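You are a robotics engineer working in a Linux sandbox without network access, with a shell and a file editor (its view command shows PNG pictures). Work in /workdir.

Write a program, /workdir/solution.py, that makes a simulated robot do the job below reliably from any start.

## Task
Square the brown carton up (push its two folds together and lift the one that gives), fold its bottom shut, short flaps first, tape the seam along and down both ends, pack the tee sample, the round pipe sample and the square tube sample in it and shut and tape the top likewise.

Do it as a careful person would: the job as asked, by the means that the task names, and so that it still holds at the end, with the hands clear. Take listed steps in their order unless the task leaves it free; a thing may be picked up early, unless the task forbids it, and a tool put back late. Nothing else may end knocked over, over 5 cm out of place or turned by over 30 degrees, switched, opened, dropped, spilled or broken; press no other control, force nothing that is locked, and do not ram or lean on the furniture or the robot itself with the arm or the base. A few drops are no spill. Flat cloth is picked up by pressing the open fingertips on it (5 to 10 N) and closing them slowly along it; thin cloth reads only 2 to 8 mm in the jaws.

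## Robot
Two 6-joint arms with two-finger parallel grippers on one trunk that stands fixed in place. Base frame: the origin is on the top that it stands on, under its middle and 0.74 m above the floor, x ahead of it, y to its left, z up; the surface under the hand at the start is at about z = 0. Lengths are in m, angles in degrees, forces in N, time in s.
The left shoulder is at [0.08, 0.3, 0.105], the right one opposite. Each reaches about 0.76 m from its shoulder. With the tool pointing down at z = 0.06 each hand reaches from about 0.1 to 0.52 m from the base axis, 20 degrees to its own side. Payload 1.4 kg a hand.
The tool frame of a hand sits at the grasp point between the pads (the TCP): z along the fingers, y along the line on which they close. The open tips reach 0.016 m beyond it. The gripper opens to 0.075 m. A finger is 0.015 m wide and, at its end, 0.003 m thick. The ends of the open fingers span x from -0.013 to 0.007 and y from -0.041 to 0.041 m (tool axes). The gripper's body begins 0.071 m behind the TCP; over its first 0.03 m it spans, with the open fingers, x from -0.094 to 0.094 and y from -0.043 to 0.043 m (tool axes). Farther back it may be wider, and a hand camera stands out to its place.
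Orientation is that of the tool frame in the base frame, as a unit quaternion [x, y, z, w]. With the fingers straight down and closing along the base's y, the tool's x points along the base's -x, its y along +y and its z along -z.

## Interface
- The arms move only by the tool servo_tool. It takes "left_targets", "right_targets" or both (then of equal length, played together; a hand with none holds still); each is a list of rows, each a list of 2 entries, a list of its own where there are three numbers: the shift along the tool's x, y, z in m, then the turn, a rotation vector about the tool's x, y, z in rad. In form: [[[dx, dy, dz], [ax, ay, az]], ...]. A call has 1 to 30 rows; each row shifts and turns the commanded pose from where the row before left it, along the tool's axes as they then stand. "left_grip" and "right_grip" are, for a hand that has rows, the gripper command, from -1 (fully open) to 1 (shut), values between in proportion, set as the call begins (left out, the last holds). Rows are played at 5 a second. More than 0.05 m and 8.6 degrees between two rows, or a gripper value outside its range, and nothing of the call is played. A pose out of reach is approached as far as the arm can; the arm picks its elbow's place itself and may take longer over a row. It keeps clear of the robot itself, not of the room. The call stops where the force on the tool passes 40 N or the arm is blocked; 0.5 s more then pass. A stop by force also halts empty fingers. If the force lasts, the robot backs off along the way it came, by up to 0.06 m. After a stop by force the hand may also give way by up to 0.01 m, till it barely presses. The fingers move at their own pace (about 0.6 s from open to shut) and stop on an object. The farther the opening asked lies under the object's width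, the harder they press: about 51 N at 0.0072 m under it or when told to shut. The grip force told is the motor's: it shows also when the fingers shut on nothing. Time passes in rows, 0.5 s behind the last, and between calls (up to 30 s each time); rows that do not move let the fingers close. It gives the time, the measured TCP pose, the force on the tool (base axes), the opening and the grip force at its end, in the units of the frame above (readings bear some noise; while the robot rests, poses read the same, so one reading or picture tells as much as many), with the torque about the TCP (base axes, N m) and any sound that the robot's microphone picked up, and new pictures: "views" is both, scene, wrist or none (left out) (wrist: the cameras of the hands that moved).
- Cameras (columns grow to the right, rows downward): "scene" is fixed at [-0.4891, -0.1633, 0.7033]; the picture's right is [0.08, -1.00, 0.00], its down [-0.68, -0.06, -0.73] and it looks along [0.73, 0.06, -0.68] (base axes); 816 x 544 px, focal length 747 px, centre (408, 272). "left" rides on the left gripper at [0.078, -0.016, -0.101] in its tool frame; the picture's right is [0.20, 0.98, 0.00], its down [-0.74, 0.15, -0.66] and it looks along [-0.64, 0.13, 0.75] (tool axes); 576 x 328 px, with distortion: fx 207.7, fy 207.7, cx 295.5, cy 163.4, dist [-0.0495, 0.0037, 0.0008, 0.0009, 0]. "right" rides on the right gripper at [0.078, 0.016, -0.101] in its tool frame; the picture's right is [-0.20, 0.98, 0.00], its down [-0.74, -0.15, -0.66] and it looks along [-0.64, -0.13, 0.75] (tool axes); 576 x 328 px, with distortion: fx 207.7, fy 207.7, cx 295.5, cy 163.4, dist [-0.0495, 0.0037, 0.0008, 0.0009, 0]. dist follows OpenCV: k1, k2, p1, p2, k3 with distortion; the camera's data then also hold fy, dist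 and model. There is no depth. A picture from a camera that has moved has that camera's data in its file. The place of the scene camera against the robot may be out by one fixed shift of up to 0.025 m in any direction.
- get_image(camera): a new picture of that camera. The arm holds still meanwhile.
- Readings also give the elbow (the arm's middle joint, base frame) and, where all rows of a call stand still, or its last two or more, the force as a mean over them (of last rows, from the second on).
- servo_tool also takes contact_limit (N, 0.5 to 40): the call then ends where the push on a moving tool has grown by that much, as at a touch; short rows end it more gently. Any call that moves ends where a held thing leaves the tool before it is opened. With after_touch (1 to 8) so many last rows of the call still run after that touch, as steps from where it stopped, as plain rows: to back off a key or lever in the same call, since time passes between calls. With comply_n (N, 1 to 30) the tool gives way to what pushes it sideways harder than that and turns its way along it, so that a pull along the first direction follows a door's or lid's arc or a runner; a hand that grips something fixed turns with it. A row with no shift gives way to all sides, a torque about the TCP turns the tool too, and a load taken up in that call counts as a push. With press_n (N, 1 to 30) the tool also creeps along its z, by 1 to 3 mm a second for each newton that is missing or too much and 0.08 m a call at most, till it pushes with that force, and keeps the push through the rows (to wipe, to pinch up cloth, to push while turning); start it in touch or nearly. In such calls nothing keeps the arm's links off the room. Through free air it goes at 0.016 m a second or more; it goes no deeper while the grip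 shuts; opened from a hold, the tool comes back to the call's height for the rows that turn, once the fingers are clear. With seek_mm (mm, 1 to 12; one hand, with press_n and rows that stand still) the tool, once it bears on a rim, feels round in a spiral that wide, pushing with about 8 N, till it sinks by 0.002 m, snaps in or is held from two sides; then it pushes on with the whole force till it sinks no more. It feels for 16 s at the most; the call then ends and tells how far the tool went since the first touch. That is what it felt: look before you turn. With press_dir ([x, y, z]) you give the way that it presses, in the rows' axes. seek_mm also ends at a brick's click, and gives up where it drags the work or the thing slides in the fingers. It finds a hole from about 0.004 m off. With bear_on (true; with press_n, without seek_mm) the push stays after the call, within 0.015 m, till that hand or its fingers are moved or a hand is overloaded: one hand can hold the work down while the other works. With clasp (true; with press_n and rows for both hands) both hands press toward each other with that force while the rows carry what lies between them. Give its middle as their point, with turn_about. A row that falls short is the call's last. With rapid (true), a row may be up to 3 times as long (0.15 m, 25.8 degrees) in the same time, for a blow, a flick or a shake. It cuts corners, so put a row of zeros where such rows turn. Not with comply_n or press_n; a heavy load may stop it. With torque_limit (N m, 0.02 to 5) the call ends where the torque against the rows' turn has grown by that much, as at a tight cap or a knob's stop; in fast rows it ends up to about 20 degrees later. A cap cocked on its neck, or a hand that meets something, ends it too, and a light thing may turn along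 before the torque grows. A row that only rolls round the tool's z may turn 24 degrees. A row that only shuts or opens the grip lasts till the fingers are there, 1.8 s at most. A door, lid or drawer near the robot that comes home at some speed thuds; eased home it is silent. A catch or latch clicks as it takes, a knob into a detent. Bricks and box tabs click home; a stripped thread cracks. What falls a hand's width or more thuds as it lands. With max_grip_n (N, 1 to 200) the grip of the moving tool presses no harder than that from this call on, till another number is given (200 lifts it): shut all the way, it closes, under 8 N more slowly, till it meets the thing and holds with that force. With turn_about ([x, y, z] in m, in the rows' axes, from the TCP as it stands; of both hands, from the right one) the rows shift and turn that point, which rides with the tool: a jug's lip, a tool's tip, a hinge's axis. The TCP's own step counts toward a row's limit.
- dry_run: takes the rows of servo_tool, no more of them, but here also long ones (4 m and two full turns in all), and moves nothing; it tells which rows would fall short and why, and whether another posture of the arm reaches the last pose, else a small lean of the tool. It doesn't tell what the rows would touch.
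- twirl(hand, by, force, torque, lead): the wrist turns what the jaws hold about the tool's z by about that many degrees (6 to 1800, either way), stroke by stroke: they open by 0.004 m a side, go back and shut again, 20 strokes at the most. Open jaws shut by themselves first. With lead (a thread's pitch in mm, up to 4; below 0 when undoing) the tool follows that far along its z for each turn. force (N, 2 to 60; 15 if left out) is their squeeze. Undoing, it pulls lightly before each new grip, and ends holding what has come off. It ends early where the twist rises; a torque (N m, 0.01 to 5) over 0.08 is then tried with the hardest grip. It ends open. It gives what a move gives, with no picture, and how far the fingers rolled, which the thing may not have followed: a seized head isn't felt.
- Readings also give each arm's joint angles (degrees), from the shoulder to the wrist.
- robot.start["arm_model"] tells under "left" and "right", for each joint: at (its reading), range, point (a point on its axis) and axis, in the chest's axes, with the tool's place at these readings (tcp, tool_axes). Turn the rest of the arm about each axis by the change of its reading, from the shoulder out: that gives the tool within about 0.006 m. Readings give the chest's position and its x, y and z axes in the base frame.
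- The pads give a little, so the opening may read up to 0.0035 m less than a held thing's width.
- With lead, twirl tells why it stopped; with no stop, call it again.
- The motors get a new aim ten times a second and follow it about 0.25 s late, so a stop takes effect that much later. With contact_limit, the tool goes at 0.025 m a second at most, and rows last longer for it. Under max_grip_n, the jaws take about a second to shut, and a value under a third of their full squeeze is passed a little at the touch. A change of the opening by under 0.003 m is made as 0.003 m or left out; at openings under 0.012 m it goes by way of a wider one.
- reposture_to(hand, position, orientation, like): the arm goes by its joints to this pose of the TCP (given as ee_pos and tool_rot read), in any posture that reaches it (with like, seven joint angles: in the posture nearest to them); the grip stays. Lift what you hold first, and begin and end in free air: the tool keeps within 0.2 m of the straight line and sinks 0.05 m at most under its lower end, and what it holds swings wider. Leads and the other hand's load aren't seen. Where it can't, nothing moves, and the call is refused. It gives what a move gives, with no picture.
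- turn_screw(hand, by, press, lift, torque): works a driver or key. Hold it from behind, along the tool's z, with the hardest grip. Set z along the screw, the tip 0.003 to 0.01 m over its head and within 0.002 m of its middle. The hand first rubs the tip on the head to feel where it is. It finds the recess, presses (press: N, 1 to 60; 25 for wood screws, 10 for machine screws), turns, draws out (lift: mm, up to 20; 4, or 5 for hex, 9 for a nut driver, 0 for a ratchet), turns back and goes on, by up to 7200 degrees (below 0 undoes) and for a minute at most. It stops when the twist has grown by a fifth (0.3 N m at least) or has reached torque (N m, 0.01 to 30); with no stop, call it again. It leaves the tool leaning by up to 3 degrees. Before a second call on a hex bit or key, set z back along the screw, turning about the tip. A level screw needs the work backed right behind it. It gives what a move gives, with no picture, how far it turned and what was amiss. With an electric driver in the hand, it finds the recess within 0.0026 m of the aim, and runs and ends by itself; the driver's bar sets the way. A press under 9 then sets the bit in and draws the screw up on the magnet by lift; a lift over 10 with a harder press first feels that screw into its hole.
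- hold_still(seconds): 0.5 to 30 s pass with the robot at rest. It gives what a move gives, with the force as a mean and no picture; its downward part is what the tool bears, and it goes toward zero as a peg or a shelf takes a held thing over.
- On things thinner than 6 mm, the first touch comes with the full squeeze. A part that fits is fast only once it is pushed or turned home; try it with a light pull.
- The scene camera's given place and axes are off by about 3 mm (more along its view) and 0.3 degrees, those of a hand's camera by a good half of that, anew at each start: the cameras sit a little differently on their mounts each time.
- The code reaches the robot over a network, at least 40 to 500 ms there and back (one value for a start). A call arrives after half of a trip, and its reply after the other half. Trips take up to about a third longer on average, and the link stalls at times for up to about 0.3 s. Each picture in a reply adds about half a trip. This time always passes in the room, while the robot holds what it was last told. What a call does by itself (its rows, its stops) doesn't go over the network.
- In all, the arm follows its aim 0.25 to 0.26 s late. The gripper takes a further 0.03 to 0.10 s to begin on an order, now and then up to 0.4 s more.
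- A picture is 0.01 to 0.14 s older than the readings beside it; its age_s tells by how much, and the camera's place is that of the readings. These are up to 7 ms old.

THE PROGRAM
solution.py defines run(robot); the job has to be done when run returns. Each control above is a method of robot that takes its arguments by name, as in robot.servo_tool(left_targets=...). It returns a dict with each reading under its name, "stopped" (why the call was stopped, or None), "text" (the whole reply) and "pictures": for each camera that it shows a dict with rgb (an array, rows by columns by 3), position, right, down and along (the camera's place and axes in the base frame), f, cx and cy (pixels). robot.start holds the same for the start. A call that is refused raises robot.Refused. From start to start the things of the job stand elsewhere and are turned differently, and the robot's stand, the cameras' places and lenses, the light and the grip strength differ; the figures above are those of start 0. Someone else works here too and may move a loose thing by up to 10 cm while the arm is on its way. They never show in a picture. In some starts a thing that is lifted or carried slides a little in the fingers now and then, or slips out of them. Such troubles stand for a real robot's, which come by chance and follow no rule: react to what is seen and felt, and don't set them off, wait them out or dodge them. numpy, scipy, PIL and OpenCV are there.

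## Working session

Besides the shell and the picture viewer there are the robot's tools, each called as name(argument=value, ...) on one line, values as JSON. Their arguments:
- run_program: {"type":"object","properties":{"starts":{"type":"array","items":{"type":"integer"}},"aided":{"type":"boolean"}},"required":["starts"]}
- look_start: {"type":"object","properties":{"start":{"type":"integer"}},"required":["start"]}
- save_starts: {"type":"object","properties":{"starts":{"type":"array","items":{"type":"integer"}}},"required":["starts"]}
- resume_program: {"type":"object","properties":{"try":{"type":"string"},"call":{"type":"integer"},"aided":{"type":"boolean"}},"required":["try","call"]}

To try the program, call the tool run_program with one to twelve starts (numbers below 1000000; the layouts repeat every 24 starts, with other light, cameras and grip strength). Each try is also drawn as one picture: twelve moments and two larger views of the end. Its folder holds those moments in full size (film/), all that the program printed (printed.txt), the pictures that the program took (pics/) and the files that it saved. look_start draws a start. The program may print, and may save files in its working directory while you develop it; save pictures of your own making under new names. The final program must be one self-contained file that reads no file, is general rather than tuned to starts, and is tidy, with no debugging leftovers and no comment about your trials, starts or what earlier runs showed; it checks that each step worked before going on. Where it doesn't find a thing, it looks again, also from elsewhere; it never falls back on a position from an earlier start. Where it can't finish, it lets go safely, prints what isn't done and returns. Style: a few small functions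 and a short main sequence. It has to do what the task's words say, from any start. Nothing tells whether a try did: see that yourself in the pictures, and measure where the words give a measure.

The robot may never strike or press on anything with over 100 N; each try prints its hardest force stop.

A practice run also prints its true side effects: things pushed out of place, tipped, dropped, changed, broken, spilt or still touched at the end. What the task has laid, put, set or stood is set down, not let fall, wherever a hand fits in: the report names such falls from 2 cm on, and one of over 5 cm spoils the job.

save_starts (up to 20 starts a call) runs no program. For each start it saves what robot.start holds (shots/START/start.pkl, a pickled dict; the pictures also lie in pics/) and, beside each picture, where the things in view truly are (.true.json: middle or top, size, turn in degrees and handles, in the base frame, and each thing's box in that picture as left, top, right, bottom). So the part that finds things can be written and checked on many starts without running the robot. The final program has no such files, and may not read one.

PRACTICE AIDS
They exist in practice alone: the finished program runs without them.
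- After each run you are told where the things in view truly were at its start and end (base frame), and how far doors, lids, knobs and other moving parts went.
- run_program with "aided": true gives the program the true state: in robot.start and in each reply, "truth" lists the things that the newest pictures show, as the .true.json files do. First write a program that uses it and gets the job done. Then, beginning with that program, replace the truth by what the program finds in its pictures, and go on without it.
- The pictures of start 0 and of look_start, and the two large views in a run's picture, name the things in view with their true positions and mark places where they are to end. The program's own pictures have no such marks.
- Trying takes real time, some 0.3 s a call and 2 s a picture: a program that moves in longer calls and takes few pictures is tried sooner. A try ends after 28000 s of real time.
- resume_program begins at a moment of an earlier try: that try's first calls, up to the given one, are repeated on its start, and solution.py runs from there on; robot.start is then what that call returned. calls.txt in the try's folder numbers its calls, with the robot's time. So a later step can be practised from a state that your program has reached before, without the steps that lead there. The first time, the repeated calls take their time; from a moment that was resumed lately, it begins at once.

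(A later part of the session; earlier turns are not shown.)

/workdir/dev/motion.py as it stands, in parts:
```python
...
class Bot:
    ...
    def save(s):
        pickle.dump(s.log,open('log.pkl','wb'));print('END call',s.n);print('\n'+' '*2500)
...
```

run_program(starts=[0,4,5,7,8,11,12,14,15,17,18,20], aided=true)

```text
start 0: the program ran to its end; ended at 796 s after 449 calls; force stops 0; side effects: none; picture: runs/088_start0/film.png
truly, at the start (base frame, m): brown carton middle [0.103, -0.145, 0.002], turned -45.0 degrees; tee sample middle [0.693, -0.204, 0.018], turned -148.0 degrees; brown carton inside top [0.071, -0.176, 0.079], turned -45.0 degrees; round pipe sample middle [0.582, -0.17, 0.019], turned -133.0 degrees; square tube sample middle [0.753, -0.38, 0.015], turned 40.0 degrees; red tape gun middle [0.401, -0.41, 0.029], turned 50.0 degrees; brown carton back top flap middle [0.271, -0.188, 0.011], turned to 0.0 degrees (shut 90.0, open 0.0); brown carton back wall middle [0.209, -0.251, 0.011], turned to 178.0 degrees (shut 90.0, open 0.0); brown carton back bottom flap middle [0.146, -0.314, 0.011], turned to 0.0 degrees (shut 90.0, open 0.0); leaflet middle [0.404, 0.04, 0.133], turned -44.0 degrees; brown carton front top flap middle [0.165, -0.082, 0.002], turned to 0.0 degrees (shut 90.0, open 0.0); insulating tape middle [0.697, -0.477, 0.01], turned -51.0 degrees; brown carton left top flap middle [0.138, -0.06, 0.008], turned to 0.0 degrees (shut 90.0, open 0.0); brown carton left wall middle [0.078, -0.12, 0.008], turned to 2.0 degrees (shut 90.0, open 0.0); brown carton front bottom flap middle [0.04, -0.208, 0.002], turned to 0.0 degrees (shut 90.0, open 0.0); brown carton left bottom flap middle [0.018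, -0.18, 0.008], turned to 0.0 degrees (shut 90.0, open 0.0)
truly, at the end (base frame, m): brown carton middle [0.262, -0.263, 0.127], turned -46.0 degrees; tee sample middle [0.693, -0.204, 0.018], turned -148.0 degrees; brown carton inside top [0.317, -0.209, 0.171], turned -46.0 degrees; square tube sample middle [0.715, -0.339, 0.015], turned 17.0 degrees; brown carton front bottom flap middle [0.261, -0.263, 0.215], turned to -0.5 degrees (shut 90.0, open 0.0); brown carton right bottom flap middle [0.367, -0.262, 0.17], turned to 94.9 degrees (shut 90.0, open 0.0); brown carton left wall middle [0.238, -0.128, 0.127], turned to 90.7 degrees (shut 90.0, open 0.0); brown carton right wall middle [0.394, -0.289, 0.127], turned to 90.7 degrees (shut 90.0, open 0.0); brown carton left bottom flap middle [0.265, -0.155, 0.17], turned to 95.5 degrees (shut 90.0, open 0.0); brown carton back bottom flap middle [0.348, -0.176, 0.2], turned to 53.4 degrees (shut 90.0, open 0.0); brown carton front top flap middle [0.262, -0.262, 0.038], turned to 1.2 degrees (shut 90.0, open 0.0); brown carton left top flap middle [0.24, -0.131, 0.042], turned to 5.0 degrees (shut 90.0, open 0.0); leaflet middle [0.404, 0.04, 0.133], turned -44.0 degrees; red tape gun middle [0.457, -0.535, 0.029], turned 43.0 degrees; brown carton back wall middle [0.37, -0.154, 0.127], turned to 89.3 degrees (shut 90.0, open 0.0)
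truly, parts that move: brown carton back top flap turns from 90 (shut) to 0 (open) degrees: 0 at the start, -1.9 to 0.9 on the way, 0 at the end; brown carton back wall turns from 90 (shut) to 0 (open) degrees: 178 at the start, 45 to 178 on the way, 89.3 at the end; brown carton back bottom flap turns from 90 (shut) to 0 (open) degrees: 0 at the start, -1.2 to 90.6 on the way, 53.4 at the end; brown carton front top flap turns from 90 (shut) to 0 (open) degrees: 0 at the start, 0 to 1.4 on the way, 1.2 at the end; brown carton left top flap turns from 90 (shut) to 0 (open) degrees: 0 at the start, 0 to 20.3 on the way, 5 at the end; brown carton left wall turns from 90 (shut) to 0 (open) degrees: 2 at the start, 2 to 135 on the way, 90.7 at the end; brown carton front bottom flap turns from 90 (shut) to 0 (open) degrees: 0 at the start, -0.6 to 0.4 on the way, -0.5 at the end; brown carton left bottom flap turns from 90 (shut) to 0 (open) degrees: 0 at the start, 0 to 157.6 on the way, 95.5 at the end

start 4: the program ran to its end; ended at 2206 s after 1318 calls; force stops 0; side effects: none; picture: runs/088_start4/film.png
truly, at the start (base frame, m): brown carton middle [0.103, -0.145, 0.002], turned -45.0 degrees; tee sample middle [0.677, -0.174, 0.018], turned 154.0 degrees; brown carton inside top [0.071, -0.176, 0.079], turned -45.0 degrees; round pipe sample middle [0.319, -0.12, 0.019], turned -164.0 degrees; square tube sample middle [0.663, -0.305, 0.015], turned -29.0 degrees; red tape gun middle [0.401, -0.41, 0.029], turned 50.0 degrees; brown carton back top flap middle [0.271, -0.188, 0.011], turned to 0.0 degrees (shut 90.0, open 0.0); brown carton back wall middle [0.209, -0.251, 0.011], turned to 178.0 degrees (shut 90.0, open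 0.0); brown carton back bottom flap middle [0.146, -0.314, 0.011], turned to 0.0 degrees (shut 90.0, open 0.0); leaflet middle [0.403, 0.041, 0.133], turned -44.0 degrees; brown carton front top flap middle [0.165, -0.082, 0.002], turned to 0.0 degrees (shut 90.0, open 0.0); brown carton left top flap middle [0.138, -0.06, 0.008], turned to 0.0 degrees (shut 90.0, open 0.0); insulating tape middle [0.697, -0.477, 0.01], turned -51.0 degrees; brown carton left wall middle [0.078, -0.12, 0.008], turned to 2.0 degrees (shut 90.0, open 0.0); brown carton front bottom flap middle [0.04, -0.208, 0.002], turned to 0.0 degrees (shut 90.0, open 0.0); brown carton left bottom flap middle [0.018, -0.18, 0.008], turned to 0.0 degrees (shut 90.0, open 0.0)
truly, at the end (base frame, m): brown carton middle [0.387, -0.166, 0.052], turned -54.0 degrees; brown carton back top flap middle [0.297, -0.239, 0.103], turned to 90.2 degrees (shut 90.0, open 0.0); brown carton back wall middle [0.267, -0.261, 0.052], turned to 92.5 degrees (shut 90.0, open 0.0); brown carton left top flap middle [0.284, -0.153, 0.098], turned to 91.9 degrees (shut 90.0, open 0.0); red tape gun middle [0.409, -0.422, 0.029], turned 45.0 degrees; brown carton left wall middle [0.261, -0.123, 0.052], turned to 87.5 degrees (shut 90.0, open 0.0); leaflet middle [0.409, 0.057, 0.133], turned -42.0 degrees; brown carton front top flap middle [0.356, -0.188, 0.103], turned to 90.4 degrees (shut 90.0, open 0.0)
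truly, parts that move: brown carton back top flap turns from 90 (shut) to 0 (open) degrees: 0 at the start, -2.8 to 90.5 on the way, 90.2 at the end; brown carton back wall turns from 90 (shut) to 0 (open) degrees: 178 at the start, 45 to 178 on the way, 92.5 at the end; brown carton back bottom flap turns from 90 (shut) to 0 (open) degrees: 0 at the start, -0.7 to 90.7 on the way, 90 at the end; brown carton front top flap turns from 90 (shut) to 0 (open) degrees: 0 at the start, -2 to 90.4 on the way, 90.4 at the end; brown carton left top flap turns from 90 (shut) to 0 (open) degrees: 0 at the start, 0 to 150.3 on the way, 91.9 at the end; brown carton left wall turns from 90 (shut) to 0 (open) degrees: 2 at the start, 2 to 135 on the way, 87.5 at the end; brown carton front bottom flap turns from 90 (shut) to 0 (open) degrees: 0 at the start, 0 to 90.6 on the way, 90 at the end; brown carton left bottom flap turns from 90 (shut) to 0 (open) degrees: 0 at the start, 0 to 156.5 on the way, 89.7 at the end

start 5: the program ran to its end; ended at 2012 s after 1398 calls; force stops 0; side effects: none; picture: runs/088_start5/film.png
truly, at the start (base frame, m): brown carton middle [0.103, -0.145, 0.002], turned -45.0 degrees; tee sample middle [0.629, -0.254, 0.018], turned 137.0 degrees; brown carton inside top [0.071, -0.176, 0.079], turned -45.0 degrees; round pipe sample middle [0.605, -0.156, 0.019], turned 136.0 degrees; square tube sample middle [0.684, -0.361, 0.015], turned 122.0 degrees; red tape gun middle [0.401, -0.41, 0.029], turned 50.0 degrees; brown carton back top flap middle [0.271, -0.188, 0.011], turned to 0.0 degrees (shut 90.0, open 0.0); brown carton back wall middle [0.209, -0.251, 0.011], turned to 178.0 degrees (shut 90.0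, open 0.0); brown carton back bottom flap middle [0.146, -0.314, 0.011], turned to 0.0 degrees (shut 90.0, open 0.0); leaflet middle [0.406, 0.042, 0.133], turned -45.0 degrees; brown carton front top flap middle [0.165, -0.082, 0.002], turned to 0.0 degrees (shut 90.0, open 0.0); brown carton left top flap middle [0.138, -0.06, 0.008], turned to 0.0 degrees (shut 90.0, open 0.0); insulating tape middle [0.697, -0.477, 0.01], turned -51.0 degrees; brown carton left wall middle [0.078, -0.12, 0.008], turned to 2.0 degrees (shut 90.0, open 0.0); brown carton front bottom flap middle [0.04, -0.208, 0.002], turned to 0.0 degrees (shut 90.0, open 0.0); brown carton left bottom flap middle [0.018, -0.18, 0.008], turned to 0.0 degrees (shut 90.0, open 0.0)
truly, at the end (base frame, m): brown carton middle [0.393, -0.16, 0.052], turned -56.0 degrees; brown carton back top flap middle [0.3, -0.23, 0.103], turned to 90.2 degrees (shut 90.0, open 0.0); brown carton right top flap middle [0.37, -0.268, 0.095], turned to 96.5 degrees (shut 90.0, open 0.0); brown carton back wall middle [0.269, -0.251, 0.052], turned to 92.6 degrees (shut 90.0, open 0.0); brown carton right wall middle [0.393, -0.299, 0.052], turned to 87.4 degrees (shut 90.0, open 0.0); red tape gun middle [0.411, -0.417, 0.029], turned 44.0 degrees; brown carton left top flap middle [0.291, -0.143, 0.098], turned to 91.6 degrees (shut 90.0, open 0.0); brown carton left wall middle [0.268, -0.113, 0.052], turned to 87.4 degrees (shut 90.0, open 0.0); leaflet middle [0.406, 0.042, 0.133], turned -45.0 degrees; brown carton front top flap middle [0.361, -0.181, 0.103], turned to 90.3 degrees (shut 90.0, open 0.0)
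truly, parts that move: brown carton back top flap turns from 90 (shut) to 0 (open) degrees: 0 at the start, -2.1 to 90.5 on the way, 90.2 at the end; brown carton back wall turns from 90 (shut) to 0 (open) degrees: 178 at the start, 45 to 178 on the way, 92.6 at the end; brown carton back bottom flap turns from 90 (shut) to 0 (open) degrees: 0 at the start, -1.2 to 90.7 on the way, 90 at the end; brown carton front top flap turns from 90 (shut) to 0 (open) degrees: 0 at the start, -0.7 to 90.4 on the way, 90.3 at the end; brown carton left top flap turns from 90 (shut) to 0 (open) degrees: 0 at the start, 0 to 150.7 on the way, 91.6 at the end; brown carton left wall turns from 90 (shut) to 0 (open) degrees: 2 at the start, 2 to 135 on the way, 87.4 at the end; brown carton front bottom flap turns from 90 (shut) to 0 (open) degrees: 0 at the start, 0 to 90.6 on the way, 90 at the end; brown carton left bottom flap turns from 90 (shut) to 0 (open) degrees: 0 at the start, 0 to 156.1 on the way, 89.7 at the end

start 7: the program ran to its end; ended at 1520 s after 1113 calls; force stops 3, the hardest at 40 N; side effects: lab carton back top is still touched; picture: runs/088_start7/film.png
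truly, at the start (base frame, m): brown carton middle [0.103, -0.145, 0.002], turned -45.0 degrees; tee sample middle [0.787, -0.224, 0.018], turned 150.0 degrees; brown carton inside top [0.071, -0.176, 0.079], turned -45.0 degrees; round pipe sample middle [0.704, -0.38, 0.019], turned -41.0 degrees; square tube sample middle [0.536, -0.214, 0.015], turned 77.0 degrees; red tape gun middle [0.401, -0.41, 0.029], turned 50.0 degrees; brown carton back top flap middle [0.271, -0.188, 0.011], turned to 0.0 degrees (shut 90.0, open 0.0); brown carton back wall middle [0.209, -0.251, 0.011], turned to 178.0 degrees (shut 90.0, open 0.0); brown carton back bottom flap middle [0.146, -0.314, 0.011], turned to 0.0 degrees (shut 90.0, open 0.0); leaflet middle [0.404, 0.041, 0.133], turned -44.0 degrees; brown carton front top flap middle [0.165, -0.082, 0.002], turned to 0.0 degrees (shut 90.0, open 0.0); insulating tape middle [0.697, -0.477, 0.01], turned -51.0 degrees; brown carton left top flap middle [0.138, -0.06, 0.008], turned to 0.0 degrees (shut 90.0, open 0.0); brown carton left wall middle [0.078, -0.12, 0.008], turned to 2.0 degrees (shut 90.0, open 0.0); brown carton front bottom flap middle [0.04, -0.208, 0.002], turned to 0.0 degrees (shut 90.0, open 0.0); brown carton left bottom flap middle [0.018, -0.18, 0.008], turned to 0.0 degrees (shut 90.0, open 0.0)
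truly, at the end (base frame, m): brown carton middle [0.386, -0.158, 0.052], turned -53.0 degrees; brown carton inside top [0.325, -0.204, 0.008], turned -53.0 degrees; round pipe sample middle [0.704, -0.38, 0.019], turned -41.0 degrees; square tube sample middle [0.548, -0.219, 0.015], turned 62.0 degrees; insulating tape middle [0.697, -0.477, 0.01], turned -51.0 degrees; red tape gun middle [0.484, -0.54, 0.029], turned 45.0 degrees; brown carton left top flap middle [0.261, -0.12, 0.137], turned to 4.8 degrees (shut 90.0, open 0.0); brown carton right wall middle [0.393, -0.296, 0.052], turned to 87.4 degrees (shut 90.0, open 0.0); brown carton right top flap middle [0.394, -0.296, 0.137], turned to -0.0 degrees (shut 90.0, open 0.0); brown carton left wall middle [0.259, -0.117, 0.052], turned to 87.4 degrees (shut 90.0, open 0.0); brown carton front top flap middle [0.386, -0.158, 0.141], turned to 0.2 degrees (shut 90.0, open 0.0); brown carton back top flap middle [0.268, -0.254, 0.141], turned to 2.6 degrees (shut 90.0, open 0.0); brown carton front bottom flap middle [0.355, -0.181, 0.002], turned to 90.1 degrees (shut 90.0, open 0.0); leaflet middle [0.467, 0.049, 0.133], turned -41.0 degrees; brown carton back wall middle [0.267, -0.255, 0.052], turned to 92.6 degrees (shut 90.0, open 0.0)
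truly, parts that move: brown carton back top flap turns from 90 (shut) to 0 (open) degrees: 0 at the start, -2 to 2.7 on the way, 2.6 at the end; brown carton back wall turns from 90 (shut) to 0 (open) degrees: 178 at the start, 45 to 178 on the way, 92.6 at the end; brown carton back bottom flap turns from 90 (shut) to 0 (open) degrees: 0 at the start, -1.3 to 90.6 on the way, 90.2 at the end; brown carton front top flap turns from 90 (shut) to 0 (open) degrees: 0 at the start, -1 to 2.1 on the way, 0.2 at the end; brown carton left top flap turns from 90 (shut) to 0 (open) degrees: 0 at the start, 0 to 18.6 on the way, 4.8 at the end; brown carton left wall turns from 90 (shut) to 0 (open) degrees: 2 at the start, 2 to 135 on the way, 87.4 at the end; brown carton front bottom flap turns from 90 (shut) to 0 (open) degrees: 0 at the start, 0 to 90.6 on the way, 90.1 at the end; brown carton left bottom flap turns from 90 (shut) to 0 (open) degrees: 0 at the start, 0 to 153.5 on the way, 89.9 at the end

start 8: the program ran to its end; ended at 2388 s after 1353 calls; force stops 0; side effects: none; picture: runs/088_start8/film.png
truly, at the start (base frame, m): brown carton middle [0.103, -0.145, 0.002], turned -45.0 degrees; tee sample middle [0.752, -0.203, 0.018], turned -171.0 degrees; brown carton inside top [0.071, -0.176, 0.079], turned -45.0 degrees; round pipe sample middle [0.579, -0.183, 0.019], turned 93.0 degrees; square tube sample middle [0.622, -0.396, 0.015], turned -114.0 degrees; red tape gun middle [0.401, -0.41, 0.029], turned 50.0 degrees; brown carton back top flap middle [0.271, -0.188, 0.011], turned to 0.0 degrees (shut 90.0, open 0.0); brown carton back wall middle [0.209, -0.251, 0.011], turned to 178.0 degrees (shut 90.0, open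 0.0); brown carton back bottom flap middle [0.146, -0.314, 0.011], turned to 0.0 degrees (shut 90.0, open 0.0); leaflet middle [0.404, 0.041, 0.133], turned -44.0 degrees; brown carton front top flap middle [0.165, -0.082, 0.002], turned to 0.0 degrees (shut 90.0, open 0.0); brown carton left top flap middle [0.138, -0.06, 0.008], turned to 0.0 degrees (shut 90.0, open 0.0); insulating tape middle [0.697, -0.477, 0.01], turned -51.0 degrees; brown carton left wall middle [0.078, -0.12, 0.008], turned to 2.0 degrees (shut 90.0, open 0.0); brown carton front bottom flap middle [0.04, -0.208, 0.002], turned to 0.0 degrees (shut 90.0, open 0.0); brown carton left bottom flap middle [0.018, -0.18, 0.008], turned to 0.0 degrees (shut 90.0, open 0.0)
truly, at the end (base frame, m): brown carton middle [0.394, -0.166, 0.052], turned -57.0 degrees; brown carton back top flap middle [0.301, -0.234, 0.103], turned to 90.1 degrees (shut 90.0, open 0.0); brown carton left top flap middle [0.293, -0.148, 0.098], turned to 92.1 degrees (shut 90.0, open 0.0); brown carton back wall middle [0.269, -0.255, 0.052], turned to 92.6 degrees (shut 90.0, open 0.0); brown carton left wall middle [0.271, -0.116, 0.052], turned to 87.4 degrees (shut 90.0, open 0.0); leaflet middle [0.404, 0.041, 0.133], turned -44.0 degrees; red tape gun middle [0.411, -0.412, 0.029], turned 45.0 degrees; brown carton front top flap middle [0.362, -0.187, 0.103], turned to 90.3 degrees (shut 90.0, open 0.0)
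truly, parts that move: brown carton back top flap turns from 90 (shut) to 0 (open) degrees: 0 at the start, -1.3 to 90.5 on the way, 90.1 at the end; brown carton back wall turns from 90 (shut) to 0 (open) degrees: 178 at the start, 45 to 178 on the way, 92.6 at the end; brown carton back bottom flap turns from 90 (shut) to 0 (open) degrees: 0 at the start, -1.3 to 90.5 on the way, 90 at the end; brown carton front top flap turns from 90 (shut) to 0 (open) degrees: 0 at the start, -0.2 to 90.4 on the way, 90.3 at the end; brown carton left top flap turns from 90 (shut) to 0 (open) degrees: 0 at the start, 0 to 151.8 on the way, 92.1 at the end; brown carton left wall turns from 90 (shut) to 0 (open) degrees: 2 at the start, 2 to 135 on the way, 87.4 at the end; brown carton front bottom flap turns from 90 (shut) to 0 (open) degrees: 0 at the start, 0 to 90.5 on the way, 90 at the end; brown carton left bottom flap turns from 90 (shut) to 0 (open) degrees: 0 at the start, 0 to 157 on the way, 89.7 at the end

start 11: the program ran to its end; ended at 2551 s after 1359 calls; force stops 0; side effects: none; picture: runs/088_start11/film.png
truly, at the start (base frame, m): tee sample middle [0.324, -0.66, 0.018], turned 19.0 degrees; brown carton inside top [0.128, -0.005, 0.079], turned -120.0 degrees; round pipe sample middle [0.287, -0.393, 0.019], turned 117.0 degrees; square tube sample middle [0.521, -0.652, 0.015], turned 120.0 degrees; red tape gun middle [0.144, -0.523, 0.029], turned 5.0 degrees; insulating tape middle [0.305, -0.78, 0.01], turned -96.0 degrees; brown carton right top flap middle [0.148, -0.23, 0.004], turned to -0.0 degrees (shut 90.0, open 0.0); brown carton back top flap middle [0.169, -0.202, 0.011], turned to 0.0 degrees (shut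 90.0, open 0.0); brown carton left wall middle [0.184, 0.003, 0.008], turned to 2.0 degrees (shut 90.0, open 0.0); brown carton left top flap middle [0.258, -0.039, 0.008], turned to 0.0 degrees (shut 90.0, open 0.0); brown carton left bottom flap middle [0.111, 0.045, 0.008], turned to 0.0 degrees (shut 90.0, open 0.0); brown carton front top flap middle [0.244, -0.072, 0.002], turned to 0.0 degrees (shut 90.0, open 0.0); brown carton back wall middle [0.092, -0.157, 0.011], turned to 178.0 degrees (shut 90.0, open 0.0); brown carton front bottom flap middle [0.09, 0.017, 0.002], turned to 0.0 degrees (shut 90.0, open 0.0); leaflet middle [0.479, -0.259, 0.133], turned -97.0 degrees
truly, at the end (base frame, m): brown carton middle [0.351, -0.128, 0.052], turned -63.0 degrees; red tape gun middle [0.138, -0.52, 0.029], turned 4.0 degrees; brown carton left top flap middle [0.252, -0.099, 0.098], turned to 91.8 degrees (shut 90.0, open 0.0); brown carton left wall middle [0.233, -0.066, 0.052], turned to 87.5 degrees (shut 90.0, open 0.0); brown carton back top flap middle [0.251, -0.186, 0.103], turned to 90.0 degrees (shut 90.0, open 0.0); brown carton front top flap middle [0.317, -0.145, 0.103], turned to 90.3 degrees (shut 90.0, open 0.0); brown carton back wall middle [0.218, -0.204, 0.052], turned to 92.5 degrees (shut 90.0, open 0.0); leaflet middle [0.493, -0.269, 0.133], turned -100.0 degrees
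truly, parts that move: brown carton right top flap turns from 90 (shut) to 0 (open) degrees: -0 at the start, -0 to 158.2 on the way, 96 at the end; brown carton back top flap turns from 90 (shut) to 0 (open) degrees: 0 at the start, -0.9 to 90.5 on the way, 90 at the end; brown carton left wall turns from 90 (shut) to 0 (open) degrees: 2 at the start, 2 to 135 on the way, 87.5 at the end; brown carton left top flap turns from 90 (shut) to 0 (open) degrees: 0 at the start, 0 to 151.4 on the way, 91.8 at the end; brown carton left bottom flap turns from 90 (shut) to 0 (open) degrees: 0 at the start, 0 to 155.1 on the way, 89.7 at the end; brown carton front top flap turns from 90 (shut) to 0 (open) degrees: 0 at the start, -0.9 to 90.4 on the way, 90.3 at the end; brown carton back wall turns from 90 (shut) to 0 (open) degrees: 178 at the start, 45 to 178 on the way, 92.5 at the end; brown carton front bottom flap turns from 90 (shut) to 0 (open) degrees: 0 at the start, 0 to 90.6 on the way, 90 at the end

start 12: the program ran to its end; ended at 725 s after 438 calls; force stops 0; side effects: none; picture: runs/088_start12/film.png
truly, at the start (base frame, m): tee sample middle [0.763, -0.298, 0.018], turned 95.0 degrees; brown carton inside top [0.145, -0.155, 0.079], turned -72.0 degrees; round pipe sample middle [0.749, -0.124, 0.019], turned 77.0 degrees; square tube sample middle [0.68, -0.454, 0.015], turned -110.0 degrees; brown carton back top flap middle [0.318, -0.257, 0.011], turned to 0.0 degrees (shut 90.0, open 0.0); brown carton back wall middle [0.233, -0.284, 0.011], turned to 178.0 degrees (shut 90.0, open 0.0); red tape gun middle [0.471, -0.48, 0.029], turned 50.0 degrees; leaflet middle [0.466, 0.017, 0.133], turned -43.0 degrees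; brown carton front top flap middle [0.273, -0.114, 0.002], turned to 0.0 degrees (shut 90.0, open 0.0); brown carton back bottom flap middle [0.149, -0.311, 0.011], turned to 0.0 degrees (shut 90.0, open 0.0); brown carton left top flap middle [0.258, -0.082, 0.008], turned to 0.0 degrees (shut 90.0, open 0.0); brown carton left wall middle [0.177, -0.108, 0.008], turned to 2.0 degrees (shut 90.0, open 0.0); brown carton front bottom flap middle [0.103, -0.168, 0.002], turned to 0.0 degrees (shut 90.0, open 0.0); brown carton left bottom flap middle [0.096, -0.133, 0.008], turned to 0.0 degrees (shut 90.0, open 0.0)
truly, at the end (base frame, m): brown carton middle [0.237, -0.17, 0.002], turned -54.0 degrees; tee sample middle [0.64, -0.295, 0.018], turned 84.0 degrees; brown carton inside top [0.201, -0.196, 0.079], turned -54.0 degrees; round pipe sample middle [0.606, -0.156, 0.019], turned 66.0 degrees; square tube sample middle [0.584, -0.424, 0.015], turned -115.0 degrees; brown carton right wall middle [0.338, -0.309, 0.046], turned to 35.6 degrees (shut 90.0, open 0.0); brown carton back wall middle [0.309, -0.268, 0.093], turned to 144.4 degrees (shut 90.0, open 0.0); brown carton left wall middle [0.208, -0.129, 0.049], turned to 35.6 degrees (shut 90.0, open 0.0); brown carton right bottom flap middle [0.269, -0.359, 0.046], turned to -0.0 degrees (shut 90.0, open 0.0); brown carton back bottom flap middle [0.237, -0.321, 0.093], turned to 0.0 degrees (shut 90.0, open 0.0); brown carton right top flap middle [0.407, -0.259, 0.046], turned to -0.0 degrees (shut 90.0, open 0.0); brown carton left bottom flap middle [0.139, -0.179, 0.049], turned to 0.0 degrees (shut 90.0, open 0.0); brown carton left top flap middle [0.277, -0.08, 0.048], turned to 1.4 degrees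 (shut 90.0, open 0.0); brown carton back top flap middle [0.381, -0.216, 0.093], turned to 0.0 degrees (shut 90.0, open 0.0); brown carton front bottom flap middle [0.165, -0.222, 0.002], turned to 0.1 degrees (shut 90.0, open 0.0); brown carton front top flap middle [0.309, -0.118, 0.002], turned to 0.3 degrees (shut 90.0, open 0.0)
truly, parts that move: brown carton back top flap turns from 90 (shut) to 0 (open) degrees: 0 at the start, 0 to 0 on the way, 0 at the end; brown carton back wall turns from 90 (shut) to 0 (open) degrees: 178 at the start, 94.9 to 178 on the way, 144.4 at the end; brown carton front top flap turns from 90 (shut) to 0 (open) degrees: 0 at the start, 0 to 0.4 on the way, 0.3 at the end; brown carton back bottom flap turns from 90 (shut) to 0 (open) degrees: 0 at the start, 0 to 0 on the way, 0 at the end; brown carton left top flap turns from 90 (shut) to 0 (open) degrees: 0 at the start, 0 to 11.4 on the way, 1.4 at the end; brown carton left wall turns from 90 (shut) to 0 (open) degrees: 2 at the start, 2 to 85.1 on the way, 35.6 at the end; brown carton front bottom flap turns from 90 (shut) to 0 (open) degrees: 0 at the start, 0 to 0.1 on the way, 0.1 at the end; brown carton left bottom flap turns from 90 (shut) to 0 (open) degrees: 0 at the start, 0 to 0 on the way, 0 at the end

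start 14: the program ran to its end; ended at 786 s after 462 calls; force stops 0; side effects: none; picture: runs/088_start14/film.png
truly, at the start (base frame, m): brown carton middle [0.102, -0.175, 0.002], turned -43.0 degrees; tee sample middle [0.768, -0.279, 0.018], turned 177.0 degrees; brown carton inside top [0.071, -0.207, 0.079], turned -43.0 degrees; round pipe sample middle [0.668, -0.213, 0.019], turned -50.0 degrees; square tube sample middle [0.721, -0.408, 0.015], turned 76.0 degrees; brown carton back top flap middle [0.272, -0.214, 0.011], turned to 0.0 degrees (shut 90.0, open 0.0); red tape gun middle [0.471, -0.48, 0.029], turned 50.0 degrees; brown carton back wall middle [0.211, -0.278, 0.011], turned to 178.0 degrees (shut 90.0, open 0.0); leaflet middle [0.44, -0.04, 0.133], turned -61.0 degrees; brown carton back bottom flap middle [0.15, -0.343, 0.011], turned to 0.0 degrees (shut 90.0, open 0.0); brown carton front top flap middle [0.163, -0.111, 0.002], turned to 0.0 degrees (shut 90.0, open 0.0); brown carton left top flap middle [0.135, -0.089, 0.008], turned to 0.0 degrees (shut 90.0, open 0.0); brown carton left wall middle [0.077, -0.151, 0.008], turned to 2.0 degrees (shut 90.0, open 0.0); brown carton front bottom flap middle [0.041, -0.24, 0.002], turned to 0.0 degrees (shut 90.0, open 0.0); brown carton left bottom flap middle [0.018, -0.213, 0.008], turned to 0.0 degrees (shut 90.0, open 0.0)
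truly, at the end (base frame, m): brown carton middle [0.238, -0.177, 0.002], turned -59.0 degrees; tee sample middle [0.628, -0.27, 0.018], turned 163.0 degrees; square tube sample middle [0.542, -0.352, 0.015], turned 108.0 degrees; brown carton left wall middle [0.179, -0.078, 0.079], turned to 92.7 degrees (shut 90.0, open 0.0); brown carton left top flap middle [0.253, -0.038, 0.079], turned to 6.3 degrees (shut 90.0, open 0.0); brown carton back bottom flap middle [0.158, -0.217, 0.155], turned to 0.0 degrees (shut 90.0, open 0.0); brown carton back wall middle [0.234, -0.171, 0.155], turned to 87.3 degrees (shut 90.0, open 0.0); brown carton back top flap middle [0.31, -0.125, 0.156], turned to -1.3 degrees (shut 90.0, open 0.0); brown carton left bottom flap middle [0.106, -0.122, 0.079], turned to 0.0 degrees (shut 90.0, open 0.0); brown carton right top flap middle [0.367, -0.226, 0.079], turned to 0.0 degrees (shut 90.0, open 0.0); red tape gun middle [0.453, -0.543, 0.029], turned 37.0 degrees; leaflet middle [0.448, 0.045, 0.133], turned -54.0 degrees; brown carton front bottom flap middle [0.162, -0.223, 0.002], turned to 0.9 degrees (shut 90.0, open 0.0)
truly, parts that move: brown carton back top flap turns from 90 (shut) to 0 (open) degrees: 0 at the start, -3 to 0 on the way, -1.3 at the end; brown carton back wall turns from 90 (shut) to 0 (open) degrees: 178 at the start, 45 to 178 on the way, 87.3 at the end; brown carton back bottom flap turns from 90 (shut) to 0 (open) degrees: 0 at the start, 0 to 0 on the way, 0 at the end; brown carton front top flap turns from 90 (shut) to 0 (open) degrees: 0 at the start, -2.1 to 0.8 on the way, 0 at the end; brown carton left top flap turns from 90 (shut) to 0 (open) degrees: 0 at the start, 0 to 22.5 on the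 way, 6.3 at the end; brown carton left wall turns from 90 (shut) to 0 (open) degrees: 2 at the start, 2 to 135 on the way, 92.7 at the end; brown carton front bottom flap turns from 90 (shut) to 0 (open) degrees: 0 at the start, 0 to 0.9 on the way, 0.9 at the end; brown carton left bottom flap turns from 90 (shut) to 0 (open) degrees: 0 at the start, 0 to 0 on the way, 0 at the end

start 15: the program ran to its end; ended at 2159 s after 1435 calls; force stops 0; side effects: none; picture: runs/088_start15/film.png
truly, at the start (base frame, m): tee sample middle [0.76, -0.236, 0.018], turned 112.0 degrees; brown carton inside top [0.137, -0.212, 0.079], turned -45.0 degrees; round pipe sample middle [0.609, -0.534, 0.019], turned 117.0 degrees; square tube sample middle [0.749, -0.355, 0.015], turned -9.0 degrees; brown carton back top flap middle [0.338, -0.224, 0.011], turned to 0.0 degrees (shut 90.0, open 0.0); brown carton back wall middle [0.275, -0.287, 0.011], turned to 178.0 degrees (shut 90.0, open 0.0); red tape gun middle [0.471, -0.48, 0.029], turned 50.0 degrees; brown carton back bottom flap middle [0.212, -0.35, 0.011], turned to 0.0 degrees (shut 90.0, open 0.0); leaflet middle [0.512, -0.06, 0.133], turned -39.0 degrees; brown carton front top flap middle [0.232, -0.118, 0.002], turned to 0.0 degrees (shut 90.0, open 0.0); brown carton left top flap middle [0.205, -0.096, 0.008], turned to 0.0 degrees (shut 90.0, open 0.0); brown carton left wall middle [0.144, -0.156, 0.008], turned to 2.0 degrees (shut 90.0, open 0.0); brown carton front bottom flap middle [0.106, -0.243, 0.002], turned to 0.0 degrees (shut 90.0, open 0.0); brown carton left bottom flap middle [0.084, -0.216, 0.008], turned to 0.0 degrees (shut 90.0, open 0.0)
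truly, at the end (base frame, m): brown carton middle [0.399, -0.152, 0.052], turned -59.0 degrees; brown carton back top flap middle [0.303, -0.217, 0.103], turned to 90.2 degrees (shut 90.0, open 0.0); brown carton left top flap middle [0.298, -0.13, 0.098], turned to 91.9 degrees (shut 90.0, open 0.0); brown carton back wall middle [0.27, -0.236, 0.052], turned to 92.5 degrees (shut 90.0, open 0.0); brown carton left wall middle [0.276, -0.098, 0.052], turned to 87.5 degrees (shut 90.0, open 0.0); brown carton front top flap middle [0.366, -0.171, 0.103], turned to 90.3 degrees (shut 90.0, open 0.0); red tape gun middle [0.471, -0.483, 0.029], turned 48.0 degrees
truly, parts that move: brown carton back top flap turns from 90 (shut) to 0 (open) degrees: 0 at the start, -0.6 to 90.5 on the way, 90.2 at the end; brown carton back wall turns from 90 (shut) to 0 (open) degrees: 178 at the start, 45 to 178 on the way, 92.5 at the end; brown carton back bottom flap turns from 90 (shut) to 0 (open) degrees: 0 at the start, -2.3 to 90.6 on the way, 90 at the end; brown carton front top flap turns from 90 (shut) to 0 (open) degrees: 0 at the start, -0.2 to 90.4 on the way, 90.3 at the end; brown carton left top flap turns from 90 (shut) to 0 (open) degrees: 0 at the start, 0 to 151.8 on the way, 91.9 at the end; brown carton left wall turns from 90 (shut) to 0 (open) degrees: 2 at the start, 2 to 135 on the way, 87.5 at the end; brown carton front bottom flap turns from 90 (shut) to 0 (open) degrees: 0 at the start, -0.7 to 90.5 on the way, 90 at the end; brown carton left bottom flap turns from 90 (shut) to 0 (open) degrees: 0 at the start, 0 to 153.4 on the way, 89.7 at the end

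start 17: the program ran to its end; ended at 2612 s after 1705 calls; force stops 0; side effects: lab tape gun is still touched; picture: runs/088_start17/film.png
truly, at the start (base frame, m): tee sample middle [0.764, -0.163, 0.018], turned 61.0 degrees; round pipe sample middle [0.401, -0.194, 0.019], turned 144.0 degrees; square tube sample middle [0.627, -0.312, 0.015], turned 58.0 degrees; brown carton back top flap middle [0.34, -0.267, 0.011], turned to 0.0 degrees (shut 90.0, open 0.0); brown carton right wall middle [0.27, -0.332, 0.004], turned to 2.0 degrees (shut 90.0, open 0.0); brown carton back wall middle [0.257, -0.299, 0.011], turned to 178.0 degrees (shut 90.0, open 0.0); red tape gun middle [0.471, -0.48, 0.029], turned 50.0 degrees; brown carton front top flap middle [0.285, -0.127, 0.002], turned to 0.0 degrees (shut 90.0, open 0.0); brown carton right bottom flap middle [0.191, -0.363, 0.004], turned to -0.0 degrees (shut 90.0, open 0.0); brown carton back bottom flap middle [0.174, -0.332, 0.011], turned to 0.0 degrees (shut 90.0, open 0.0); brown carton left top flap middle [0.269, -0.096, 0.008], turned to 0.0 degrees (shut 90.0, open 0.0); brown carton left wall middle [0.189, -0.127, 0.008], turned to 2.0 degrees (shut 90.0, open 0.0); leaflet middle [0.475, 0.077, 0.133], turned -49.0 degrees; brown carton front bottom flap middle [0.12, -0.192, 0.002], turned to 0.0 degrees (shut 90.0, open 0.0); brown carton left bottom flap middle [0.11, -0.158, 0.008], turned to 0.0 degrees (shut 90.0, open 0.0)
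truly, at the end (base frame, m): brown carton middle [0.392, -0.16, 0.052], turned -56.0 degrees; tee sample middle [0.371, -0.181, 0.025], turned -56.0 degrees; red tape gun middle [0.471, -0.534, 0.029], turned 79.0 degrees; brown carton right wall middle [0.392, -0.299, 0.052], turned to 87.5 degrees (shut 90.0, open 0.0); insulating tape middle [0.767, -0.548, 0.01], turned -51.0 degrees; brown carton right top flap middle [0.37, -0.268, 0.094], turned to 97.3 degrees (shut 90.0, open 0.0); brown carton left top flap middle [0.29, -0.144, 0.097], turned to 93.5 degrees (shut 90.0, open 0.0); brown carton left wall middle [0.267, -0.113, 0.052], turned to 87.5 degrees (shut 90.0, open 0.0); brown carton back wall middle [0.268, -0.251, 0.052], turned to 92.5 degrees (shut 90.0, open 0.0); brown carton back top flap middle [0.293, -0.234, 0.126], turned to 53.3 degrees (shut 90.0, open 0.0); brown carton front top flap middle [0.366, -0.178, 0.126], turned to 53.3 degrees (shut 90.0, open 0.0); brown carton left bottom flap middle [0.29, -0.144, 0.005], turned to 89.7 degrees (shut 90.0, open 0.0); leaflet middle [0.475, 0.077, 0.133], turned -49.0 degrees
truly, parts that move: brown carton back top flap turns from 90 (shut) to 0 (open) degrees: 0 at the start, -1.4 to 90.5 on the way, 53.3 at the end; brown carton right wall turns from 90 (shut) to 0 (open) degrees: 2 at the start, 2 to 135 on the way, 87.5 at the end; brown carton back wall turns from 90 (shut) to 0 (open) degrees: 178 at the start, 45 to 178 on the way, 92.5 at the end; brown carton front top flap turns from 90 (shut) to 0 (open) degrees: 0 at the start, -1.5 to 90.4 on the way, 53.3 at the end; brown carton right bottom flap turns from 90 (shut) to 0 (open) degrees: -0 at the start, -0 to 156.4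 on the way, 89.7 at the end; brown carton back bottom flap turns from 90 (shut) to 0 (open) degrees: 0 at the start, -1.7 to 90.7 on the way, 90 at the end; brown carton left top flap turns from 90 (shut) to 0 (open) degrees: 0 at the start, 0 to 154.3 on the way, 93.5 at the end; brown carton left wall turns from 90 (shut) to 0 (open) degrees: 2 at the start, 2 to 135 on the way, 87.5 at the end

start 18: the program ran to its end; ended at 1810 s after 1295 calls; force stops 0; side effects: none; picture: runs/088_start18/film.png
truly, at the start (base frame, m): brown carton middle [0.103, -0.145, 0.002], turned -45.0 degrees; tee sample middle [0.685, -0.22, 0.018], turned -121.0 degrees; brown carton inside top [0.071, -0.176, 0.079], turned -45.0 degrees; round pipe sample middle [0.556, -0.192, 0.019], turned -145.0 degrees; square tube sample middle [0.817, -0.386, 0.015], turned 170.0 degrees; red tape gun middle [0.401, -0.41, 0.029], turned 50.0 degrees; brown carton back top flap middle [0.271, -0.188, 0.011], turned to 0.0 degrees (shut 90.0, open 0.0); brown carton back wall middle [0.209, -0.251, 0.011], turned to 178.0 degrees (shut 90.0, open 0.0); brown carton back bottom flap middle [0.146, -0.314, 0.011], turned to 0.0 degrees (shut 90.0, open 0.0); leaflet middle [0.404, 0.043, 0.133], turned -45.0 degrees; brown carton front top flap middle [0.165, -0.082, 0.002], turned to 0.0 degrees (shut 90.0, open 0.0); brown carton left top flap middle [0.138, -0.06, 0.008], turned to 0.0 degrees (shut 90.0, open 0.0); insulating tape middle [0.697, -0.477, 0.01], turned -51.0 degrees; brown carton left wall middle [0.078, -0.12, 0.008], turned to 2.0 degrees (shut 90.0, open 0.0); brown carton front bottom flap middle [0.04, -0.208, 0.002], turned to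 0.0 degrees (shut 90.0, open 0.0); brown carton left bottom flap middle [0.018, -0.18, 0.008], turned to 0.0 degrees (shut 90.0, open 0.0)
truly, at the end (base frame, m): brown carton middle [0.386, -0.163, 0.052], turned -54.0 degrees; brown carton back top flap middle [0.296, -0.236, 0.103], turned to 90.1 degrees (shut 90.0, open 0.0); brown carton right top flap middle [0.368, -0.271, 0.095], turned to 95.9 degrees (shut 90.0, open 0.0); brown carton back wall middle [0.265, -0.258, 0.052], turned to 92.5 degrees (shut 90.0, open 0.0); brown carton left top flap middle [0.283, -0.15, 0.097], turned to 92.8 degrees (shut 90.0, open 0.0); brown carton left wall middle [0.259, -0.12, 0.052], turned to 87.5 degrees (shut 90.0, open 0.0); red tape gun middle [0.403, -0.42, 0.029], turned 46.0 degrees; leaflet middle [0.404, 0.044, 0.133], turned -45.0 degrees; brown carton front top flap middle [0.355, -0.185, 0.103], turned to 90.4 degrees (shut 90.0, open 0.0)
truly, parts that move: brown carton back top flap turns from 90 (shut) to 0 (open) degrees: 0 at the start, -1.1 to 90.5 on the way, 90.1 at the end; brown carton back wall turns from 90 (shut) to 0 (open) degrees: 178 at the start, 45 to 178 on the way, 92.5 at the end; brown carton back bottom flap turns from 90 (shut) to 0 (open) degrees: 0 at the start, -1.5 to 90.6 on the way, 90 at the end; brown carton front top flap turns from 90 (shut) to 0 (open) degrees: 0 at the start, -1.6 to 90.5 on the way, 90.4 at the end; brown carton left top flap turns from 90 (shut) to 0 (open) degrees: 0 at the start, 0 to 151.2 on the way, 92.8 at the end; brown carton left wall turns from 90 (shut) to 0 (open) degrees: 2 at the start, 2 to 135 on the way, 87.5 at the end; brown carton front bottom flap turns from 90 (shut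) to 0 (open) degrees: 0 at the start, -1.1 to 90.4 on the way, 90 at the end; brown carton left bottom flap turns from 90 (shut) to 0 (open) degrees: 0 at the start, 0 to 154.6 on the way, 89.7 at the end

start 20: the program ran to its end; ended at 1472 s after 838 calls; force stops 0; side effects: none; picture: runs/088_start20/film.png
truly, at the start (base frame, m): brown carton middle [0.109, -0.138, 0.002], turned -43.0 degrees; tee sample middle [0.622, -0.245, 0.018], turned 115.0 degrees; brown carton inside top [0.078, -0.171, 0.079], turned -43.0 degrees; round pipe sample middle [0.739, -0.4, 0.019], turned -29.0 degrees; square tube sample middle [0.814, -0.338, 0.015], turned 89.0 degrees; red tape gun middle [0.401, -0.41, 0.029], turned 50.0 degrees; leaflet middle [0.358, 0.043, 0.133], turned -30.0 degrees; brown carton back top flap middle [0.279, -0.174, 0.011], turned to 0.0 degrees (shut 90.0, open 0.0); brown carton back wall middle [0.219, -0.24, 0.011], turned to 178.0 degrees (shut 90.0, open 0.0); brown carton right bottom flap middle [0.187, -0.326, 0.004], turned to -0.0 degrees (shut 90.0, open 0.0); brown carton back bottom flap middle [0.158, -0.305, 0.011], turned to 0.0 degrees (shut 90.0, open 0.0); brown carton front top flap middle [0.169, -0.073, 0.002], turned to 0.0 degrees (shut 90.0, open 0.0); insulating tape middle [0.697, -0.477, 0.01], turned -51.0 degrees; brown carton left top flap middle [0.14, -0.052, 0.008], turned to 0.0 degrees (shut 90.0, open 0.0); brown carton left wall middle [0.083, -0.114, 0.008], turned to 2.0 degrees (shut 90.0, open 0.0); brown carton front bottom flap middle [0.048, -0.203, 0.002], turned to 0.0 degrees (shut 90.0, open 0.0)
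truly, at the end (base frame, m): brown carton middle [0.247, -0.257, 0.127], turned -45.0 degrees; tee sample middle [0.455, -0.606, 0.018], turned 75.0 degrees; brown carton inside top [0.301, -0.203, 0.171], turned -45.0 degrees; round pipe sample middle [0.26, -0.483, 0.019], turned -42.0 degrees; square tube sample middle [0.659, -0.368, 0.015], turned 25.0 degrees; brown carton front bottom flap middle [0.247, -0.258, 0.215], turned to -0.3 degrees (shut 90.0, open 0.0); brown carton right bottom flap middle [0.357, -0.257, 0.17], turned to 95.0 degrees (shut 90.0, open 0.0); brown carton left wall middle [0.225, -0.126, 0.127], turned to 87.4 degrees (shut 90.0, open 0.0); brown carton right wall middle [0.382, -0.285, 0.127], turned to 87.4 degrees (shut 90.0, open 0.0); brown carton left bottom flap middle [0.25, -0.154, 0.169], turned to 96.2 degrees (shut 90.0, open 0.0); brown carton back bottom flap middle [0.339, -0.175, 0.2], turned to 53.3 degrees (shut 90.0, open 0.0); brown carton front top flap middle [0.247, -0.257, 0.038], turned to 1.2 degrees (shut 90.0, open 0.0); brown carton right top flap middle [0.382, -0.285, 0.042], turned to -0.1 degrees (shut 90.0, open 0.0); brown carton left top flap middle [0.226, -0.128, 0.042], turned to 3.9 degrees (shut 90.0, open 0.0); brown carton back wall middle [0.36, -0.154, 0.127], turned to 92.6 degrees (shut 90.0, open 0.0); brown carton back top flap middle [0.36, -0.154, 0.038], turned to 0.2 degrees (shut 90.0, open 0.0)
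truly, parts that move: brown carton back top flap turns from 90 (shut) to 0 (open) degrees: 0 at the start, -1.1 to 2.1 on the way, 0.2 at the end; brown carton back wall turns from 90 (shut) to 0 (open) degrees: 178 at the start, 45 to 178 on the way, 92.6 at the end; brown carton right bottom flap turns from 90 (shut) to 0 (open) degrees: -0 at the start, -0.1 to 156.4 on the way, 95 at the end; brown carton back bottom flap turns from 90 (shut) to 0 (open) degrees: 0 at the start, -1.6 to 90.6 on the way, 53.3 at the end; brown carton front top flap turns from 90 (shut) to 0 (open) degrees: 0 at the start, -0.1 to 1.3 on the way, 1.2 at the end; brown carton left top flap turns from 90 (shut) to 0 (open) degrees: 0 at the start, 0 to 18.3 on the way, 3.9 at the end; brown carton left wall turns from 90 (shut) to 0 (open) degrees: 2 at the start, 2 to 135 on the way, 87.4 at the end; brown carton front bottom flap turns from 90 (shut) to 0 (open) degrees: 0 at the start, -0.4 to 0.4 on the way, -0.3 at the end
```

```bash
cd /workdir; cat > dev/tr.sh <<'EOF'
#!/bin/bash
for d in /workdir/runs/$1*; do echo "## ${d##*/}: $(grep -h '^== s[0-9]\|^== end' $d/printed.txt | awk '{printf "%s%s ", $2,$3}')"; grep -h "TROUBLE\|Not done\|packed and\|Error\|ENOUGH\|  File" $d/printed.txt | sed "s/'//g; s/, / /g; s/TROUBLE/T/; s/stopped in row//; s/; the commanded.*one//" | cut -c1-${2:-170}; done
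EOF
chmod +x dev/tr.sh; dev/tr.sh 088
```

```text
## 088_start0: s0@32 s1@71 s2@182 s3@225 end@449 
T #416 the left hand cannot reach there [shut:1864 fold_held:1810 approach:1238 bring:1206 travel:784]
T #427 the left hand cannot reach there [shut:1864 fold_held:1810 approach:1238 bring:1206 travel:784]
T #438 the left hand cannot reach there [shut:1864 fold_held:1810 approach:1238 bring:1206 travel:784]
T #449 the left hand cannot reach there [shut:1864 fold_held:1810 approach:1238 bring:1206 travel:784]
ENOUGH
## 088_start11: s0@30 s1@78 s2@224 s3@288 s4@555 s5@708 s6@764 s7@810 s8@862 s9@942 s10@1142 s11@1286 s12@1359 end@1359 
T #79 no free way for the left hand [square_up:1509 drag:1423 approach:1238 bring:1206 travel:784 set_out:797]
T #1309 no free way for the left hand [tidy:2245 move_leaflet:2064 approach:1238 bring:1206 travel:784 set_out:797]
The carton is packed and taped.
## 088_start12: s0@44 s1@302 end@438 
T #92 a hand fell short [make_room:2219 draw_near:2140 <genexpr>:2140 rake:2105 bring:1201 travel:787 set_out:802 play:2421]
T #233 a hand fell short [make_room:2219 draw_near:2140 <genexpr>:2140 rake:2105 bring:1201 travel:787 set_out:802 play:2421]
T #415 the arms would meet the robot [square_up:1514 lean_over:1485 press:661 move:643 play:2421 play:619]
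T #438 the arms would meet the robot [square_up:1514 lean_over:1485 press:661 move:643 play:2421 play:619]
ENOUGH
## 088_start14: s0@32 s1@257 s2@409 end@462 
T #172 the square tube sample was missed [make_room:2219 draw_near:2137 bring_closer:2162]
T #420 the arms would meet the robot [turn_bottom_up:1631 slide:1571 clasp:1545 approach:1238 bring:1206 travel:784 set_out:802 play:2421 play:619]
T #441 the arms would meet the robot [turn_bottom_up:1631 slide:1571 clasp:1545 approach:1238 bring:1206 travel:784 set_out:802 play:2421 play:619]
T #462 the arms would meet the robot [turn_bottom_up:1631 slide:1571 clasp:1545 approach:1238 bring:1206 travel:784 set_out:802 play:2421 play:619]
ENOUGH
## 088_start15: s0@38 s1@125 s2@243 s3@292 s4@539 s5@715 s6@772 s7@860 s8@983 s9@1040 s10@1235 s11@1383 s12@1435 end@1435 
The carton is packed and taped.
## 088_start17: s0@33 s1@137 s2@249 s3@298 s4@568 s5@717 s6@757 s7@808 s8@893 s9@980 s10@1598 end@1705 
T #826 the round pipe sample was missed [<lambda>:2299 pack:2276 fetch:2262]
T #1455 the flaps do not stay folded []
T #1668  1 (left hand): the arm was blocked (hand on something outside) [tape:2021 hold_seam:1904 play:2421]
T #1705  2 (right hand): the arm was blocked (hand on something outside) [tape:2013 pick:1306 settle:675 play:2421]
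ENOUGH
## 088_start18: s0@34 s1@81 s2@196 s3@246 s4@496 s5@656 s6@714 s7@799 s8@856 s9@941 s10@1146 s11@1284 s12@1295 end@1295 
The carton is packed and taped.
## 088_start20: s0@32 s1@220 s2@477 s3@534 end@838 
T #223  24 (left hand): the arm was blocked [square_up:1509 drag:1423 approach:1238 bring:1201 travel:784 set_out:802 play:2421]
T #816 the left hand cannot reach there [shut:1864 fold_held:1810 approach:1238 bring:1206 travel:784]
T #827 the left hand cannot reach there [shut:1864 fold_held:1810 approach:1238 bring:1206 travel:784]
T #838 the left hand cannot reach there [shut:1864 fold_held:1810 approach:1238 bring:1206 travel:784]
ENOUGH
## 088_start4: s0@32 s1@110 s2@228 s3@275 s4@510 s5@682 s6@740 s7@824 s8@875 s9@964 s10@1166 s11@1307 s12@1318 end@1318 
The carton is packed and taped.
## 088_start5: s0@34 s1@61 s2@182 s3@229 s4@458 s5@639 s6@679 s7@763 s8@862 s9@947 s10@1155 s11@1357 s12@1398 end@1398 
T #1315  8 (left hand): the arm was blocked [tape:2025 withdraw:1190 travel:784 set_out:802 play:2421]
The carton is packed and taped.
## 088_start7: s0@30 s1@181 s2@305 s3@358 s4@619 s5@935 s6@992 s7@1045 end@1113 
T #770 the tape does not cover the seam []
T #1063  1 (right hand): the force on the tool passed its limit at 40 N (the readings are from after the stop) [<lambda>:2299 pack:2276 fetch:2265 bring_closer:2162 pick:
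T #1088  1 (right hand): the force on the tool passed its limit at 40 N (the readings are from after the stop) [<lambda>:2299 pack:2276 fetch:2265 bring_closer:2162 pick:
T #1113  1 (right hand): the force on the tool passed its limit at 40 N (the readings are from after the stop) [<lambda>:2299 pack:2276 fetch:2265 bring_closer:2162 pick:
ENOUGH
## 088_start8: s0@30 s1@86 s2@204 s3@251 s4@509 s5@683 s6@723 s7@775 s8@869 s9@989 s10@1197 s11@1342 s12@1353 end@1353 
The carton is packed and taped.
```

```bash
cd /workdir; python3 - <<'EOF'
from PIL import Image
ims=[Image.open(f'runs/088_start{s}/film.png') for s in (4,5,8,11,15,18)]
o=Image.new('RGB',(1500,760))
for i,im in enumerate(ims):
    o.paste(im.crop((60,620,560,1000)),(i%3*500,i//3*380))
o.save('/tmp/ends.png')
EOF
```

```text
(no output)
```

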